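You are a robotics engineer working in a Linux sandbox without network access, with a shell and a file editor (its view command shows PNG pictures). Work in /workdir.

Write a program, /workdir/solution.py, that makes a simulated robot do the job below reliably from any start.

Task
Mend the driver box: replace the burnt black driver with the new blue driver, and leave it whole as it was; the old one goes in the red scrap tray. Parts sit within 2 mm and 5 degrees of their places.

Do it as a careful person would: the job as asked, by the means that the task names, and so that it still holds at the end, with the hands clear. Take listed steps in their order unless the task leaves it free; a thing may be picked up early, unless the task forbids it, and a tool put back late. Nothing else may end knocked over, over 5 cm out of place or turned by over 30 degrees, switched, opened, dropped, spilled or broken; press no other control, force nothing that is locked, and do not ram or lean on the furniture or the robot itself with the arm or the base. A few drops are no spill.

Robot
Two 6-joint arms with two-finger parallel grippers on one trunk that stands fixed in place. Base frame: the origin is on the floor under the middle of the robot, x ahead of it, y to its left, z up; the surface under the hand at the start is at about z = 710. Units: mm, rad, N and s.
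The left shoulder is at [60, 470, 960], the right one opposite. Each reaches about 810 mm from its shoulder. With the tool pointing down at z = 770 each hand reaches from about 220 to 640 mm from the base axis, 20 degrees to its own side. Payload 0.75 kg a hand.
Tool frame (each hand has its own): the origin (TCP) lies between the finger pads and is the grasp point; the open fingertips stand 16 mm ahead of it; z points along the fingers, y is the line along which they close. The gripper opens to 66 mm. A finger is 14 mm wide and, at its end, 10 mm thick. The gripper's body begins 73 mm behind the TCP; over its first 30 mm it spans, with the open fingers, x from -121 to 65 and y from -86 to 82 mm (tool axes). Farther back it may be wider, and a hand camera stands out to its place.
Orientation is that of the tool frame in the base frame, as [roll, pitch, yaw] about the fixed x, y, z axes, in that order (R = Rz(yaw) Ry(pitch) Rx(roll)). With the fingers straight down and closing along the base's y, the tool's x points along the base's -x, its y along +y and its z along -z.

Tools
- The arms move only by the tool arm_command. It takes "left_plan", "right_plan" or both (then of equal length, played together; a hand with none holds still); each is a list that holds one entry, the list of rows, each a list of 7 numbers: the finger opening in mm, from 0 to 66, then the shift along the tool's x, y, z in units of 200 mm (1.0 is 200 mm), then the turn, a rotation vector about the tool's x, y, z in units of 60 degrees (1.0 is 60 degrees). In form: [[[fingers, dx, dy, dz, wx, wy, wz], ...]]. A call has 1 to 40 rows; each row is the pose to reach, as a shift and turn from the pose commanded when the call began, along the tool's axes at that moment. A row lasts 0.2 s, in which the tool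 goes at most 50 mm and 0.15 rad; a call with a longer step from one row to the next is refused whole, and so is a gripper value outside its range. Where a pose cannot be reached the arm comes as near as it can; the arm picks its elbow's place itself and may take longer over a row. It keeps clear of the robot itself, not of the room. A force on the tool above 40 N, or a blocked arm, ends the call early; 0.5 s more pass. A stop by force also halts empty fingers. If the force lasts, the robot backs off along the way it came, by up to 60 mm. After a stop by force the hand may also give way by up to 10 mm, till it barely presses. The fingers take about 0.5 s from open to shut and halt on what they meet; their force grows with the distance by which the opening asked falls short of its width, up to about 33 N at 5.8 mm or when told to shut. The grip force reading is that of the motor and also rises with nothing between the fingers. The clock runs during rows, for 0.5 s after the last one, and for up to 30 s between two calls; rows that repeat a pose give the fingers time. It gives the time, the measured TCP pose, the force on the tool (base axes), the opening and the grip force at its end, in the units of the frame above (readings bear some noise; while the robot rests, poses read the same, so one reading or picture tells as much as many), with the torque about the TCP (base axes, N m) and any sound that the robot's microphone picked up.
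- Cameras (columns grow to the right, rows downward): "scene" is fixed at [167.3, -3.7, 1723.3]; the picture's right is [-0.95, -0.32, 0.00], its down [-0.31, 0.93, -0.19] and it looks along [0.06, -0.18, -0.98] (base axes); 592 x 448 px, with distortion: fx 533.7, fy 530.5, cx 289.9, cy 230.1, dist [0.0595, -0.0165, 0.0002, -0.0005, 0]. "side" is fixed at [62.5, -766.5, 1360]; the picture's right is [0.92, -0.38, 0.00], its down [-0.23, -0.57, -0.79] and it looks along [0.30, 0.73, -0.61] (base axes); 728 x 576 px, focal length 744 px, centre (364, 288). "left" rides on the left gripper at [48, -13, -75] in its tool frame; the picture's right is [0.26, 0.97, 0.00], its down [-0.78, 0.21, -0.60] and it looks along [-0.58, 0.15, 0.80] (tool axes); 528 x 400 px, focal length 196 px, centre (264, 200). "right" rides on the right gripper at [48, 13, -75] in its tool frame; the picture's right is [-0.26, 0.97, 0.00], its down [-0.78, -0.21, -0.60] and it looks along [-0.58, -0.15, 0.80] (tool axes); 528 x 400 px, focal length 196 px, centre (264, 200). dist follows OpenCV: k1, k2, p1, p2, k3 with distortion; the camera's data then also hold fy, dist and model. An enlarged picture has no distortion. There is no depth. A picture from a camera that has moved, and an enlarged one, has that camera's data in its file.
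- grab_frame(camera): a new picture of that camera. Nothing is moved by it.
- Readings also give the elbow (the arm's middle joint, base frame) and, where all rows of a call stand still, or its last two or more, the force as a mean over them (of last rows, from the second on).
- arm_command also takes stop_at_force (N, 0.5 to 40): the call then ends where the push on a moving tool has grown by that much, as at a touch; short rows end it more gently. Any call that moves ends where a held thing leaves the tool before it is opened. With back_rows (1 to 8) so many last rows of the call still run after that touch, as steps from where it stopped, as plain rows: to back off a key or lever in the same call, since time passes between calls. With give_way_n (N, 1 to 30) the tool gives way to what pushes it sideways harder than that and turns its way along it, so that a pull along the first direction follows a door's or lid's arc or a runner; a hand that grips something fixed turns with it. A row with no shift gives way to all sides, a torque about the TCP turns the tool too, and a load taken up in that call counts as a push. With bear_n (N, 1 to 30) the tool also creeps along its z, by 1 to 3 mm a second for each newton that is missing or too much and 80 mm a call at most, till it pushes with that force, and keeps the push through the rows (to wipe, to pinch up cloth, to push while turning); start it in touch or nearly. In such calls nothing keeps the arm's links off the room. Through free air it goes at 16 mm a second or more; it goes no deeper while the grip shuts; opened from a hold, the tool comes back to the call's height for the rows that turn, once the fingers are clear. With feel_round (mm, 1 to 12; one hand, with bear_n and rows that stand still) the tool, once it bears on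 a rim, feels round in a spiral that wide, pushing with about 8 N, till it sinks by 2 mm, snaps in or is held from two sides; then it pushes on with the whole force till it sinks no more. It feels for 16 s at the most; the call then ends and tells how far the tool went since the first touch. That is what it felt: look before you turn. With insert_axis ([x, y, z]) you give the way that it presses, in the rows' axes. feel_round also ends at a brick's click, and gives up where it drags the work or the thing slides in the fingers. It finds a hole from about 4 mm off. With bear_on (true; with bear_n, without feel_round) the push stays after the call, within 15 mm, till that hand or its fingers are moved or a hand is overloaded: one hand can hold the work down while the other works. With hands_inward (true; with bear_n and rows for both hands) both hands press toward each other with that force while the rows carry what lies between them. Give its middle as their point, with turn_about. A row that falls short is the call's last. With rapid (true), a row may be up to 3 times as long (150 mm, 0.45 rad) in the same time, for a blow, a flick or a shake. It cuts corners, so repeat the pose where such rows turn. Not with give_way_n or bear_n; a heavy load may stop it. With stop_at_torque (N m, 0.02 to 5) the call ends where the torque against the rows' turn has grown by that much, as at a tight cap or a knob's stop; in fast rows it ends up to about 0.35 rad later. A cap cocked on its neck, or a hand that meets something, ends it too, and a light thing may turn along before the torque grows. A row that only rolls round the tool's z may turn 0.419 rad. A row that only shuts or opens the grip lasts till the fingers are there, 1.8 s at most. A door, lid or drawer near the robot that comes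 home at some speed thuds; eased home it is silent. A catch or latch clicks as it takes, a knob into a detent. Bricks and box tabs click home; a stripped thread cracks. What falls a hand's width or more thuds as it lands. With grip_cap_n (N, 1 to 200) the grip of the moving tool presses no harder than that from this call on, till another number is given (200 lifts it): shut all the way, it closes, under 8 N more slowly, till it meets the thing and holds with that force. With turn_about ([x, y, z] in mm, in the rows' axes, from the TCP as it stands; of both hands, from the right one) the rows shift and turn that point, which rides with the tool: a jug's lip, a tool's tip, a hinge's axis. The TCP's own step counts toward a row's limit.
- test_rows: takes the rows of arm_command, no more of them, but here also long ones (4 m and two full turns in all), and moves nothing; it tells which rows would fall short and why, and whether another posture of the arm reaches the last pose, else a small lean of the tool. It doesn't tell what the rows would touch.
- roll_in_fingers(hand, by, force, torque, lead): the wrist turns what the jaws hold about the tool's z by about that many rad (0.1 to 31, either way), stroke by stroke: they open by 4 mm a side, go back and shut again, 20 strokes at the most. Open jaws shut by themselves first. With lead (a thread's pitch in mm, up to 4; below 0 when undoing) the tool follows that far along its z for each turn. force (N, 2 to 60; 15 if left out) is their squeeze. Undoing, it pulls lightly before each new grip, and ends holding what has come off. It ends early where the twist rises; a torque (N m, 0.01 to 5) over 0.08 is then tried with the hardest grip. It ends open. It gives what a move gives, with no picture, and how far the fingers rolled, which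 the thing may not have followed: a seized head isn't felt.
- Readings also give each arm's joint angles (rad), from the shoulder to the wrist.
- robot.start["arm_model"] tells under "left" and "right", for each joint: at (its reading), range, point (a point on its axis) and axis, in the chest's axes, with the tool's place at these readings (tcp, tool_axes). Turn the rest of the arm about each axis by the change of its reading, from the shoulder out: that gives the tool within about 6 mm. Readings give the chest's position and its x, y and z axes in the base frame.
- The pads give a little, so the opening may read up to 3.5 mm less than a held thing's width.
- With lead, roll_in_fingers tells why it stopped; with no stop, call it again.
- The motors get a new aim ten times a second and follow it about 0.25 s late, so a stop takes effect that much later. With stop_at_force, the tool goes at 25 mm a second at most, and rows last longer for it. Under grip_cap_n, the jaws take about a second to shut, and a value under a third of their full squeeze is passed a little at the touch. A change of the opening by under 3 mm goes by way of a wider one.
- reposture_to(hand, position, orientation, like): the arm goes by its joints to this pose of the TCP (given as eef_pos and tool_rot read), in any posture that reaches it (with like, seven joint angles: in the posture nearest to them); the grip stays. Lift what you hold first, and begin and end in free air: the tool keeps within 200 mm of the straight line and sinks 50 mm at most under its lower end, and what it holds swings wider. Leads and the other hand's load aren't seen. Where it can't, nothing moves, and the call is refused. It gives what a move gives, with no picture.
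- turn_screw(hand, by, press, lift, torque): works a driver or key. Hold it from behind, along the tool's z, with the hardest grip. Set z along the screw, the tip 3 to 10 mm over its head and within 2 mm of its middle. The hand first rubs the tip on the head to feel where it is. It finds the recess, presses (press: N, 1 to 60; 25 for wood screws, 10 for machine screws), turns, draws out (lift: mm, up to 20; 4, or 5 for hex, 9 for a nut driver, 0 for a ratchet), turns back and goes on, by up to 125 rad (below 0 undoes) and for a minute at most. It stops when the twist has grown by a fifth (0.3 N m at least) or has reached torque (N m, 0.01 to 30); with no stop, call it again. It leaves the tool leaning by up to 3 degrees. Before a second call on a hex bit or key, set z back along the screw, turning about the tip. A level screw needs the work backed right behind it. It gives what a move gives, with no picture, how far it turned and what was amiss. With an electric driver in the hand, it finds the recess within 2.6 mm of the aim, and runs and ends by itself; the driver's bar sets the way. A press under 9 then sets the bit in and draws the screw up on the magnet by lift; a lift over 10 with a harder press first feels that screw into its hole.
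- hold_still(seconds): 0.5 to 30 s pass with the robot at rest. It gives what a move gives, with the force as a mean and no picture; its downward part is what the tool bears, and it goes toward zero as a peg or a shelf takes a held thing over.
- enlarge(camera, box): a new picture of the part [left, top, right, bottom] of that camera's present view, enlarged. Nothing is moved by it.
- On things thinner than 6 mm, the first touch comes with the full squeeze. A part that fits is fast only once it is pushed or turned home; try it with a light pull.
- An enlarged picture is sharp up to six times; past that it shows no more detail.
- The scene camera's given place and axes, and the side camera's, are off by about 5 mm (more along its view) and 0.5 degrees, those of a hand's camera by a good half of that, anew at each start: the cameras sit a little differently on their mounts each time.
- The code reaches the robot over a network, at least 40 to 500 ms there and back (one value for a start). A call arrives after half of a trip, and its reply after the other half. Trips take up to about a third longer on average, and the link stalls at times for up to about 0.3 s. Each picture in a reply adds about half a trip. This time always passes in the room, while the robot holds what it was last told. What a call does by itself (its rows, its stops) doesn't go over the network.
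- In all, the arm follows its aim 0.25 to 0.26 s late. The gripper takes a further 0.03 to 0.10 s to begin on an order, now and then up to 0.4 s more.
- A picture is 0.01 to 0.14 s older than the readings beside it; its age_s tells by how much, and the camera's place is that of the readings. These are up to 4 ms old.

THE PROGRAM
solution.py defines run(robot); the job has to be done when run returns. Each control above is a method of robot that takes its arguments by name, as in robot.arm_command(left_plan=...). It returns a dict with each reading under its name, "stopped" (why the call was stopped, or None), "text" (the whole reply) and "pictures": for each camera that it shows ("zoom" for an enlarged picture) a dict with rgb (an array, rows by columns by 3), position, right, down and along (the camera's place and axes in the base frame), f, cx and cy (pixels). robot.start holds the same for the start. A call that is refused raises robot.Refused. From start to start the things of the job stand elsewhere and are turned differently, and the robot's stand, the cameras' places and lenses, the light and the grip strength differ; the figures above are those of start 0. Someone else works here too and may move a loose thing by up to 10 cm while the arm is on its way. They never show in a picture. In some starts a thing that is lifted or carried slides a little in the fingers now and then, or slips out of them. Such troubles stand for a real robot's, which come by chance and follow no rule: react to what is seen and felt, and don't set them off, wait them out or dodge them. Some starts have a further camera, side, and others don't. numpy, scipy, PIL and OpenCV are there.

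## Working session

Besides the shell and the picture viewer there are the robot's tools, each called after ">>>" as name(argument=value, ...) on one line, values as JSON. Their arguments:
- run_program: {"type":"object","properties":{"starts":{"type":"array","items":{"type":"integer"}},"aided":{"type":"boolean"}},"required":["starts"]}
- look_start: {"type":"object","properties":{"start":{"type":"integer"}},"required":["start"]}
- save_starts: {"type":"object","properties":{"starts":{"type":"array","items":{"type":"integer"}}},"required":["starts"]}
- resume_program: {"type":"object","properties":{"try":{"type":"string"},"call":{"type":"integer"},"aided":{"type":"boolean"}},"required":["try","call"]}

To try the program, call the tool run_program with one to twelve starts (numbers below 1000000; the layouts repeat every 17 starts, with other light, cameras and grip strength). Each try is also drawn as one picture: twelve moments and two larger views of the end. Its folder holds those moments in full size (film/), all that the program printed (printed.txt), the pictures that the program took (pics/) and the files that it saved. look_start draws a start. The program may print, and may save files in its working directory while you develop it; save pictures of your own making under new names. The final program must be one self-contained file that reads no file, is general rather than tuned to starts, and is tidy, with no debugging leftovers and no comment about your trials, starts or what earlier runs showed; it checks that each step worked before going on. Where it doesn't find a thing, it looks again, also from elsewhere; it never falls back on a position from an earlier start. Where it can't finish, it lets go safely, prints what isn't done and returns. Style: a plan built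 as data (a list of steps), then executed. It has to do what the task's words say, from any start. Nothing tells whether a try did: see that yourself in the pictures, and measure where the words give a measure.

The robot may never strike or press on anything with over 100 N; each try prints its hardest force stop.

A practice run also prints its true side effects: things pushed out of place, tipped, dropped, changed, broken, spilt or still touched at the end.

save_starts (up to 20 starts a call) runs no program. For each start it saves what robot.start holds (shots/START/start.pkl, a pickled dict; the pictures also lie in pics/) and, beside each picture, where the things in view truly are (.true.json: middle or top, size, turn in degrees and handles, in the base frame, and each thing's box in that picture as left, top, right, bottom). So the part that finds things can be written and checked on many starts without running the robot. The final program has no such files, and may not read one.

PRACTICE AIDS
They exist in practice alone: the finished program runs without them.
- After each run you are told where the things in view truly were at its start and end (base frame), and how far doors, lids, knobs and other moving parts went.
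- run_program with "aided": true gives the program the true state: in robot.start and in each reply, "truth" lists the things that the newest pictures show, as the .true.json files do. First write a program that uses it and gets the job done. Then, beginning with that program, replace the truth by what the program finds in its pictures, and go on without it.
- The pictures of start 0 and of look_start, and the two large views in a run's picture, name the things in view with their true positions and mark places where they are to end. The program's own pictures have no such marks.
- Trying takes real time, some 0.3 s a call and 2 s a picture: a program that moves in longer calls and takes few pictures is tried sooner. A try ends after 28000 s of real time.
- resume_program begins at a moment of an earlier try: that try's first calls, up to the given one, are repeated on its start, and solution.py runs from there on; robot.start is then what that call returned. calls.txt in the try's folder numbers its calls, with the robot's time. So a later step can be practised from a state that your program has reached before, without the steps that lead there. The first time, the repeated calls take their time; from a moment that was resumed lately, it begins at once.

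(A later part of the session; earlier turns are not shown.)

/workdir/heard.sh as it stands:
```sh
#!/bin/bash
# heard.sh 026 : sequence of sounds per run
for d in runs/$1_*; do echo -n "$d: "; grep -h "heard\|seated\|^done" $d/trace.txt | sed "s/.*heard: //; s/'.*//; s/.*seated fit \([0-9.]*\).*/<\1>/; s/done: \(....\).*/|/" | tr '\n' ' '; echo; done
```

>>> run_program(starts=[224,225,226,227,228,229,230,231,232,233,234,235])

```text
start 224: the program ran to its end; ended at 296 s after 110 calls; force stops 0; side effects: none; picture: runs/039_start224/film.png
truly, at the start (base frame, mm): blue driver middle [305.0, 97.0, 768.0], turned -90.0 degrees; blue driver middle [305.0, 59.0, 768.0], turned -90.0 degrees; blue driver middle [430.0, 165.0, 722.0], turned 66.0 degrees; blue driver middle [305.0, -17.0, 768.0], turned -90.0 degrees; white slotted hood middle [305.0, 40.0, 770.0], turned -90.0 degrees; burnt black driver middle [305.0, 21.0, 768.0], turned -90.0 degrees; red scrap tray top [255.0, -160.0, 714.0], turned -90.0 degrees; red scrap tray middle [255.0, -160.0, 722.0], turned -90.0 degrees; stepper driver box middle [305.0, 40.0, 736.0], turned -90.0 degrees; leaflet middle [597.0, 35.0, 843.0], turned -83.0 degrees; green spares tray middle [255.0, 230.0, 714.0], turned -90.0 degrees
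truly, at the end (base frame, mm): blue driver middle [305.0, 97.0, 768.0], turned -90.0 degrees; blue driver middle [305.0, 59.0, 768.0], turned -90.0 degrees; blue driver middle [305.0, 21.0, 767.0], turned -90.0 degrees; blue driver middle [305.0, -17.0, 768.0], turned -90.0 degrees; white slotted hood middle [305.0, 40.0, 770.0], turned -90.0 degrees; burnt black driver middle [257.0, -160.0, 726.0], turned -91.0 degrees; red scrap tray top [255.0, -160.0, 714.0], turned -90.0 degrees; green spares tray middle [255.0, 230.0, 714.0], turned -90.0 degrees; red scrap tray middle [255.0, -160.0, 722.0], turned -90.0 degrees; stepper driver box middle [305.0, 40.0, 736.0], turned -90.0 degrees
calls 110 pics 40 robot time 296.1 real 720 cpu 77

start 225: the program ran to its end; ended at 305 s after 110 calls; force stops 0; side effects: none; picture: runs/039_start225/film.png
truly, at the start (base frame, mm): blue driver middle [305.0, 47.0, 768.0], turned -90.0 degrees; blue driver middle [305.0, 9.0, 768.0], turned -90.0 degrees; blue driver middle [348.0, 173.0, 726.0], turned -99.0 degrees; blue driver middle [305.0, -67.0, 768.0], turned -90.0 degrees; white slotted hood middle [305.0, -10.0, 770.0], turned -90.0 degrees; burnt black driver middle [305.0, -29.0, 768.0], turned -90.0 degrees; red scrap tray top [255.0, -210.0, 714.0], turned -90.0 degrees; stepper driver box middle [305.0, -10.0, 736.0], turned -90.0 degrees; green spares tray middle [348.0, 173.0, 714.0], turned -99.0 degrees; red scrap tray middle [255.0, -210.0, 722.0], turned -90.0 degrees; leaflet middle [631.0, -90.0, 843.0], turned -108.0 degrees
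truly, at the end (base frame, mm): blue driver middle [305.0, 47.0, 768.0], turned -90.0 degrees; blue driver middle [305.0, 9.0, 768.0], turned -90.0 degrees; blue driver middle [305.0, -29.0, 767.0], turned -90.0 degrees; blue driver middle [305.0, -67.0, 768.0], turned -90.0 degrees; white slotted hood middle [305.0, -10.0, 770.0], turned -90.0 degrees; burnt black driver middle [254.0, -206.0, 726.0], turned -91.0 degrees; red scrap tray top [255.0, -210.0, 714.0], turned -90.0 degrees; red scrap tray middle [255.0, -210.0, 722.0], turned -90.0 degrees; green spares tray middle [348.0, 173.0, 714.0], turned -99.0 degrees; stepper driver box middle [305.0, -10.0, 736.0], turned -90.0 degrees
calls 110 pics 39 robot time 304.8 real 797 cpu 114

start 226: the program ran to its end; ended at 346 s after 123 calls; force stops 0; side effects: none; picture: runs/039_start226/film.png
truly, at the start (base frame, mm): blue driver middle [405.0, -3.0, 768.0], turned -90.0 degrees; blue driver middle [405.0, -41.0, 768.0], turned -90.0 degrees; blue driver middle [448.0, 95.0, 722.0], turned 3.0 degrees; blue driver middle [405.0, -117.0, 768.0], turned -90.0 degrees; white slotted hood middle [405.0, -60.0, 770.0], turned -90.0 degrees; burnt black driver middle [405.0, -79.0, 768.0], turned -90.0 degrees; red scrap tray top [355.0, -260.0, 714.0], turned -90.0 degrees; red scrap tray middle [355.0, -260.0, 722.0], turned -90.0 degrees; stepper driver box middle [405.0, -60.0, 736.0], turned -90.0 degrees; green spares tray middle [355.0, 130.0, 714.0], turned -90.0 degrees; leaflet middle [710.0, -148.0, 843.0], turned -86.0 degrees
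truly, at the end (base frame, mm): blue driver middle [405.0, -3.0, 768.0], turned -90.0 degrees; blue driver middle [405.0, -41.0, 768.0], turned -90.0 degrees; blue driver middle [405.0, -79.0, 767.0], turned -90.0 degrees; blue driver middle [405.0, -117.0, 768.0], turned -90.0 degrees; white slotted hood middle [405.0, -60.0, 770.0], turned -90.0 degrees; burnt black driver middle [357.0, -261.0, 726.0], turned -90.0 degrees; red scrap tray top [355.0, -260.0, 714.0], turned -90.0 degrees; red scrap tray middle [355.0, -260.0, 722.0], turned -90.0 degrees; green spares tray middle [355.0, 130.0, 714.0], turned -90.0 degrees; stepper driver box middle [405.0, -60.0, 736.0], turned -90.0 degrees
calls 123 pics 44 robot time 346.2 real 803 cpu 95

start 227: the program ran to its end; ended at 842 s after 223 calls; force stops 0; side effects: none; picture: runs/039_start227/film.png
truly, at the start (base frame, mm): blue driver middle [455.0, 97.0, 768.0], turned -90.0 degrees; blue driver middle [455.0, 59.0, 768.0], turned -90.0 degrees; blue driver middle [548.0, 242.0, 718.0], turned 2.0 degrees; blue driver middle [455.0, -17.0, 768.0], turned -90.0 degrees; white slotted hood middle [455.0, 40.0, 770.0], turned -90.0 degrees; burnt black driver middle [455.0, 21.0, 768.0], turned -90.0 degrees; red scrap tray top [405.0, -160.0, 714.0], turned -90.0 degrees; red scrap tray middle [405.0, -160.0, 722.0], turned -90.0 degrees; stepper driver box middle [455.0, 40.0, 736.0], turned -90.0 degrees; green spares tray middle [479.0, 246.0, 714.0], turned -70.0 degrees
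truly, at the end (base frame, mm): blue driver middle [455.0, 97.0, 768.0], turned -90.0 degrees; blue driver middle [455.0, 59.0, 768.0], turned -90.0 degrees; blue driver middle [455.0, 21.0, 767.0], turned -90.0 degrees; blue driver middle [455.0, -17.0, 768.0], turned -90.0 degrees; white slotted hood middle [455.0, 40.0, 770.0], turned -90.0 degrees; burnt black driver middle [401.0, -158.0, 726.0], turned -122.0 degrees; red scrap tray top [406.0, -160.0, 714.0], turned -90.0 degrees; red scrap tray middle [406.0, -160.0, 722.0], turned -90.0 degrees; green spares tray middle [479.0, 246.0, 714.0], turned -70.0 degrees
trouble: the left arm stopped: stopped in row 6 (left hand): the held thing left the tool; the commanded pose is now the measured one
trouble: the hood slipped out of the fingers
calls 223 pics 75 robot time 841.5 real 1787 cpu 392

start 228: the program ran to its end; ended at 454 s after 153 calls; force stops 0; side effects: none; picture: runs/039_start228/film.png
truly, at the start (base frame, mm): blue driver middle [405.0, -3.0, 768.0], turned -90.0 degrees; blue driver middle [405.0, -41.0, 768.0], turned -90.0 degrees; blue driver middle [491.0, -83.0, 722.0], turned 146.0 degrees; blue driver middle [405.0, -117.0, 768.0], turned -90.0 degrees; white slotted hood middle [405.0, -60.0, 770.0], turned -90.0 degrees; burnt black driver middle [405.0, -79.0, 768.0], turned -90.0 degrees; red scrap tray top [355.0, -260.0, 714.0], turned -90.0 degrees; red scrap tray middle [355.0, -260.0, 722.0], turned -90.0 degrees; stepper driver box middle [405.0, -60.0, 736.0], turned -90.0 degrees; green spares tray middle [355.0, 130.0, 714.0], turned -90.0 degrees; leaflet middle [631.0, -68.0, 843.0], turned -89.0 degrees
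truly, at the end (base frame, mm): blue driver middle [405.0, -3.0, 768.0], turned -90.0 degrees; blue driver middle [405.0, -41.0, 768.0], turned -90.0 degrees; blue driver middle [405.0, -79.0, 767.0], turned -90.0 degrees; blue driver middle [405.0, -117.0, 768.0], turned -90.0 degrees; white slotted hood middle [405.0, -60.0, 770.0], turned -90.0 degrees; burnt black driver middle [354.0, -260.0, 726.0], turned -84.0 degrees; red scrap tray top [355.0, -260.0, 714.0], turned -90.0 degrees; red scrap tray middle [355.0, -260.0, 722.0], turned -90.0 degrees; green spares tray middle [355.0, 130.0, 714.0], turned -90.0 degrees; stepper driver box middle [405.0, -60.0, 736.0], turned -90.0 degrees
trouble: the right arm stopped: stopped in row 8 (right hand): the held thing left the tool; the commanded pose is now the measured one
trouble: the hood slipped out of the fingers
trouble: the box is not where it was
calls 153 pics 58 robot time 453.5 real 1036 cpu 137

start 229: the program ran to its end; ended at 309 s after 107 calls; force stops 0; side effects: none; picture: runs/039_start229/film.png
truly, at the start (base frame, mm): blue driver middle [455.0, -3.0, 768.0], turned -90.0 degrees; blue driver middle [455.0, -41.0, 768.0], turned -90.0 degrees; blue driver middle [563.0, -56.0, 722.0], turned -75.0 degrees; blue driver middle [455.0, -117.0, 768.0], turned -90.0 degrees; white slotted hood middle [455.0, -60.0, 770.0], turned -90.0 degrees; burnt black driver middle [455.0, -79.0, 768.0], turned -90.0 degrees; red scrap tray top [405.0, -260.0, 714.0], turned -90.0 degrees; red scrap tray middle [405.0, -260.0, 722.0], turned -90.0 degrees; green spares tray middle [405.0, 130.0, 714.0], turned -90.0 degrees; stepper driver box middle [455.0, -60.0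, 736.0], turned -90.0 degrees; leaflet middle [767.0, -89.0, 843.0], turned -94.0 degrees
truly, at the end (base frame, mm): blue driver middle [455.0, -3.0, 768.0], turned -90.0 degrees; blue driver middle [455.0, -41.0, 768.0], turned -90.0 degrees; blue driver middle [455.0, -79.0, 767.0], turned -90.0 degrees; blue driver middle [455.0, -117.0, 768.0], turned -90.0 degrees; white slotted hood middle [455.0, -60.0, 770.0], turned -90.0 degrees; burnt black driver middle [401.0, -257.0, 726.0], turned -121.0 degrees; red scrap tray top [405.0, -260.0, 714.0], turned -90.0 degrees; red scrap tray middle [405.0, -260.0, 722.0], turned -90.0 degrees; green spares tray middle [405.0, 130.0, 714.0], turned -90.0 degrees; stepper driver box middle [455.0, -60.0, 736.0], turned -90.0 degrees
calls 107 pics 39 robot time 308.7 real 809 cpu 107

start 230: the program ran to its end; ended at 555 s after 175 calls; force stops 0; side effects: none; picture: runs/039_start230/film.png
truly, at the start (base frame, mm): blue driver middle [455.0, -3.0, 768.0], turned -90.0 degrees; blue driver middle [455.0, -41.0, 768.0], turned -90.0 degrees; blue driver middle [496.0, 109.0, 726.0], turned -106.0 degrees; blue driver middle [455.0, -117.0, 768.0], turned -90.0 degrees; white slotted hood middle [455.0, -60.0, 770.0], turned -90.0 degrees; burnt black driver middle [455.0, -79.0, 768.0], turned -90.0 degrees; red scrap tray top [405.0, -260.0, 714.0], turned -90.0 degrees; red scrap tray middle [405.0, -260.0, 722.0], turned -90.0 degrees; stepper driver box middle [455.0, -60.0, 736.0], turned -90.0 degrees; green spares tray middle [477.0, 137.0, 714.0], turned -84.0 degrees; leaflet middle [710.0, -7.0, 843.0], turned -72.0 degrees
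truly, at the end (base frame, mm): blue driver middle [455.0, -3.0, 768.0], turned -90.0 degrees; blue driver middle [455.0, -41.0, 768.0], turned -90.0 degrees; blue driver middle [455.0, -79.0, 767.0], turned -90.0 degrees; blue driver middle [455.0, -117.0, 768.0], turned -90.0 degrees; white slotted hood middle [455.0, -60.0, 770.0], turned -90.0 degrees; burnt black driver middle [397.0, -258.0, 726.0], turned -92.0 degrees; red scrap tray top [405.0, -260.0, 714.0], turned -90.0 degrees; red scrap tray middle [405.0, -260.0, 722.0], turned -90.0 degrees; green spares tray middle [477.0, 137.0, 714.0], turned -84.0 degrees; stepper driver box middle [455.0, -60.0, 736.0], turned -90.0 degrees
trouble: the right arm stopped: stopped in row 8 (right hand): the held thing left the tool; the commanded pose is now the measured one
trouble: the hood slipped out of the fingers
trouble: the right arm stopped: stopped in row 8 (right hand): the held thing left the tool; the commanded pose is now the measured one
trouble: the hood slipped out of the fingers
calls 175 pics 70 robot time 555.3 real 1328 cpu 267

start 231: the program ran to its end; ended at 336 s after 129 calls; force stops 0; side effects: none; picture: runs/039_start231/film.png
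truly, at the start (base frame, mm): blue driver middle [405.0, 147.0, 768.0], turned -90.0 degrees; blue driver middle [405.0, 109.0, 768.0], turned -90.0 degrees; blue driver middle [504.0, 247.0, 722.0], turned 32.0 degrees; blue driver middle [405.0, 33.0, 768.0], turned -90.0 degrees; white slotted hood middle [405.0, 90.0, 770.0], turned -90.0 degrees; burnt black driver middle [405.0, 71.0, 768.0], turned -90.0 degrees; red scrap tray top [355.0, -110.0, 714.0], turned -90.0 degrees; red scrap tray middle [355.0, -110.0, 722.0], turned -90.0 degrees; green spares tray middle [355.0, 280.0, 714.0], turned -90.0 degrees; stepper driver box middle [405.0, 90.0, 736.0], turned -90.0 degrees; leaflet middle [735.0, -41.0, 843.0], turned -94.0 degrees
truly, at the end (base frame, mm): blue driver middle [405.0, 147.0, 768.0], turned -90.0 degrees; blue driver middle [405.0, 109.0, 768.0], turned -90.0 degrees; blue driver middle [405.0, 71.0, 767.0], turned -90.0 degrees; blue driver middle [405.0, 33.0, 768.0], turned -90.0 degrees; white slotted hood middle [405.0, 90.0, 770.0], turned -90.0 degrees; burnt black driver middle [370.0, -108.0, 726.0], turned -150.0 degrees; red scrap tray top [355.0, -110.0, 714.0], turned -90.0 degrees; green spares tray middle [355.0, 280.0, 714.0], turned -90.0 degrees; red scrap tray middle [355.0, -110.0, 722.0], turned -90.0 degrees; stepper driver box middle [405.0, 90.0, 736.0], turned -90.0 degrees
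calls 129 pics 46 robot time 336.0 real 838 cpu 121

start 232: the program ran to its end; ended at 468 s after 162 calls; force stops 0; side effects: none; picture: runs/039_start232/film.png
truly, at the start (base frame, mm): blue driver middle [455.0, 47.0, 768.0], turned -90.0 degrees; blue driver middle [455.0, 9.0, 768.0], turned -90.0 degrees; blue driver middle [497.0, -148.0, 722.0], turned 172.0 degrees; blue driver middle [455.0, -67.0, 768.0], turned -90.0 degrees; white slotted hood middle [455.0, -10.0, 770.0], turned -90.0 degrees; burnt black driver middle [455.0, -29.0, 768.0], turned -90.0 degrees; red scrap tray top [405.0, -210.0, 714.0], turned -90.0 degrees; red scrap tray middle [405.0, -210.0, 722.0], turned -90.0 degrees; stepper driver box middle [455.0, -10.0, 736.0], turned -90.0 degrees; green spares tray middle [405.0, 180.0, 714.0], turned -90.0 degrees
truly, at the end (base frame, mm): blue driver middle [455.0, 47.0, 768.0], turned -90.0 degrees; blue driver middle [455.0, 9.0, 768.0], turned -90.0 degrees; blue driver middle [455.0, -29.0, 767.0], turned -90.0 degrees; blue driver middle [455.0, -67.0, 768.0], turned -90.0 degrees; white slotted hood middle [455.0, -10.0, 770.0], turned -90.0 degrees; burnt black driver middle [403.0, -210.0, 726.0], turned -123.0 degrees; red scrap tray top [406.0, -210.0, 714.0], turned -90.0 degrees; red scrap tray middle [406.0, -210.0, 722.0], turned -90.0 degrees; green spares tray middle [405.0, 180.0, 714.0], turned -90.0 degrees
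trouble: the new driver is not where it was
trouble: the left arm stopped: stopped in row 8 (left hand): the held thing left the tool; the commanded pose is now the measured one
trouble: the hood slipped out of the fingers
calls 162 pics 65 robot time 467.5 real 1046 cpu 164

start 233: the program ran to its end; ended at 281 s after 108 calls; force stops 0; side effects: none; picture: runs/039_start233/film.png
truly, at the start (base frame, mm): blue driver middle [355.0, 97.0, 768.0], turned -90.0 degrees; blue driver middle [355.0, 59.0, 768.0], turned -90.0 degrees; blue driver middle [455.0, 139.0, 722.0], turned -45.0 degrees; blue driver middle [355.0, -17.0, 768.0], turned -90.0 degrees; white slotted hood middle [355.0, 40.0, 770.0], turned -90.0 degrees; burnt black driver middle [355.0, 21.0, 768.0], turned -90.0 degrees; red scrap tray top [305.0, -160.0, 714.0], turned -90.0 degrees; green spares tray middle [305.0, 230.0, 714.0], turned -90.0 degrees; red scrap tray middle [305.0, -160.0, 722.0], turned -90.0 degrees; stepper driver box middle [355.0, 40.0, 736.0], turned -90.0 degrees; leaflet middle [629.0, -51.0, 843.0], turned -98.0 degrees
truly, at the end (base frame, mm): blue driver middle [355.0, 97.0, 768.0], turned -90.0 degrees; blue driver middle [355.0, 59.0, 768.0], turned -90.0 degrees; blue driver middle [355.0, 21.0, 767.0], turned -90.0 degrees; blue driver middle [355.0, -17.0, 768.0], turned -90.0 degrees; white slotted hood middle [355.0, 40.0, 770.0], turned -90.0 degrees; burnt black driver middle [304.0, -158.0, 726.0], turned -119.0 degrees; red scrap tray top [305.0, -160.0, 714.0], turned -90.0 degrees; green spares tray middle [305.0, 230.0, 714.0], turned -90.0 degrees; red scrap tray middle [305.0, -160.0, 722.0], turned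 -90.0 degrees; stepper driver box middle [355.0, 40.0, 736.0], turned -90.0 degrees
calls 108 pics 41 robot time 281.4 real 724 cpu 96

start 234: the program ran to its end; ended at 389 s after 127 calls; force stops 0; side effects: none; picture: runs/039_start234/film.png
truly, at the start (base frame, mm): blue driver middle [455.0, -53.0, 768.0], turned -90.0 degrees; blue driver middle [455.0, -91.0, 768.0], turned -90.0 degrees; blue driver middle [555.0, 23.0, 722.0], turned 77.0 degrees; blue driver middle [455.0, -167.0, 768.0], turned -90.0 degrees; white slotted hood middle [455.0, -110.0, 770.0], turned -90.0 degrees; burnt black driver middle [455.0, -129.0, 768.0], turned -90.0 degrees; red scrap tray top [405.0, -310.0, 714.0], turned -90.0 degrees; red scrap tray middle [405.0, -310.0, 722.0], turned -90.0 degrees; green spares tray middle [405.0, 80.0, 714.0], turned -90.0 degrees; stepper driver box middle [455.0, -110.0, 736.0], turned -90.0 degrees
truly, at the end (base frame, mm): blue driver middle [455.0, -53.0, 768.0], turned -90.0 degrees; blue driver middle [455.0, -91.0, 768.0], turned -90.0 degrees; blue driver middle [455.0, -129.0, 767.0], turned -90.0 degrees; blue driver middle [455.0, -167.0, 768.0], turned -90.0 degrees; white slotted hood middle [455.0, -110.0, 770.0], turned -90.0 degrees; burnt black driver middle [404.0, -305.0, 726.0], turned -90.0 degrees; red scrap tray top [405.0, -310.0, 714.0], turned -90.0 degrees; red scrap tray middle [405.0, -310.0, 722.0], turned -90.0 degrees; stepper driver box middle [455.0, -110.0, 736.0], turned -90.0 degrees; green spares tray middle [405.0, 80.0, 714.0], turned -90.0 degrees
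calls 127 pics 45 robot time 388.6 real 927 cpu 133

start 235: the program ran to its end; ended at 340 s after 132 calls; force stops 0; side effects: none; picture: runs/039_start235/film.png
truly, at the start (base frame, mm): blue driver middle [405.0, -3.0, 768.0], turned -90.0 degrees; blue driver middle [405.0, -41.0, 768.0], turned -90.0 degrees; blue driver middle [463.0, 144.0, 722.0], turned -170.0 degrees; blue driver middle [405.0, -117.0, 768.0], turned -90.0 degrees; white slotted hood middle [405.0, -60.0, 770.0], turned -90.0 degrees; burnt black driver middle [405.0, -79.0, 768.0], turned -90.0 degrees; red scrap tray top [355.0, -260.0, 714.0], turned -90.0 degrees; green spares tray middle [355.0, 130.0, 714.0], turned -90.0 degrees; stepper driver box middle [405.0, -60.0, 736.0], turned -90.0 degrees; red scrap tray middle [355.0, -260.0, 722.0], turned -90.0 degrees; leaflet middle [658.0, -169.0, 843.0], turned -91.0 degrees
truly, at the end (base frame, mm): blue driver middle [405.0, -3.0, 768.0], turned -90.0 degrees; blue driver middle [405.0, -41.0, 768.0], turned -90.0 degrees; blue driver middle [405.0, -79.0, 767.0], turned -90.0 degrees; blue driver middle [405.0, -117.0, 768.0], turned -90.0 degrees; white slotted hood middle [405.0, -60.0, 770.0], turned -90.0 degrees; burnt black driver middle [360.0, -258.0, 726.0], turned -90.0 degrees; red scrap tray top [355.0, -260.0, 714.0], turned -90.0 degrees; red scrap tray middle [355.0, -260.0, 722.0], turned -90.0 degrees; green spares tray middle [355.0, 130.0, 714.0], turned -90.0 degrees; stepper driver box middle [405.0, -60.0, 736.0], turned -90.0 degrees
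calls 132 pics 44 robot time 340.4 real 895 cpu 127
```

```bash
cd /workdir && ls && wc -l src/* && cat mk.sh && ls runs | tail -20 && ls exp
```

```text
__pycache__
brief.sh
exp
heard.sh
mk.sh
mont.py
pics
runs
shots
show.sh
solution.py
src
start0
    92 src/a_geometry.py
   428 src/b_vision.py
   150 src/c_models.py
    61 src/d_kinematics.py
   215 src/e_hand.py
   148 src/f_bench.py
   225 src/g_planner.py
   311 src/h_looking.py
   431 src/i_job.py
  2061 total
#!/bin/bash
# usage: mk.sh ['dev settings']  -> dev build (Spy + prints);  mk.sh clean -> final build
cd /workdir
if [ "$1" = clean ]; then cat src/[a-z]_*.py > solution.py; else cat src/[a-z]_*.py exp/spy.py > solution.py; echo "$1" >> solution.py; fi
python -m py_compile solution.py && (python -m pyflakes solution.py 2>/dev/null | head); wc -l solution.py
038_start171
038_start178
038_start212
038_start215
038_start217
038_start218
038_start222
038_start223
039_start224
039_start225
039_start226
039_start227
039_start228
039_start229
039_start230
039_start231
039_start232
039_start233
039_start234
039_start235
F.pkl
M.pkl
P.pkl
askew.py
ba.py
cap.py
cmp.py
collect.py
dev.py
ds.py
e1.py
e2.py
e3.py
e4.py
e5.py
e6.py
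e7.py
e_body.py
ed.py
evds.py
hv.py
ld.py
lib0.py
mkds.py
old_chain.py
ortho.py
pm.py
rp.py
rp2.py
spy.py
src_030
src_035
t1.py
t10.py
t11.py
t12.py
t13.py
t14.py
t15.py
t16.py
t17.py
t18.py
t19.py
t2.py
t20.py
t21.py
t22.py
t23.py
t24.py
t25.py
t26.py
t27.py
t28.py
t29.py
t3.py
t30.py
t31.py
t32.py
t33.py
t34.py
t35.py
t36.py
t37.py
t38.py
t39.py
t4.py
t40.py
t41.py
t42.py
t43.py
t44.py
t45.py
t46.py
t47.py
t48.py
t49.py
t5.py
t50.py
t51.py
t52.py
t53.py
t54.py
t55.py
t56.py
t57.py
t6.py
t7.py
t8.py
t9.py
```

```bash
cd /workdir && cp -r src exp/src_039 && ./heard.sh 039
```

```text
runs/039_start224: | pop | | pop | snap <0.88> | snap | | 
runs/039_start225: | pop | | pop | snap <0.82> | snap | | 
runs/039_start226: | pop | | pop | snap <0.85> | snap | | 
runs/039_start227: | pop | | pop | snap <0.90> | snap | | 
runs/039_start228: | pop | | pop | snap <0.86> | snap | | 
runs/039_start229: | pop | | pop | snap <0.84> | snap | | 
runs/039_start230: | pop | | pop | snap <0.89> | snap | | 
runs/039_start231: | pop | | pop | snap <0.81> | snap | | 
runs/039_start232: | pop | | pop | snap <0.83> | snap | | 
runs/039_start233: | pop | | pop | snap <0.84> | snap | | 
runs/039_start234: | pop | | pop | snap <0.88> | snap | | 
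runs/039_start235: | pop | | pop | snap <0.85> | snap | | 
```

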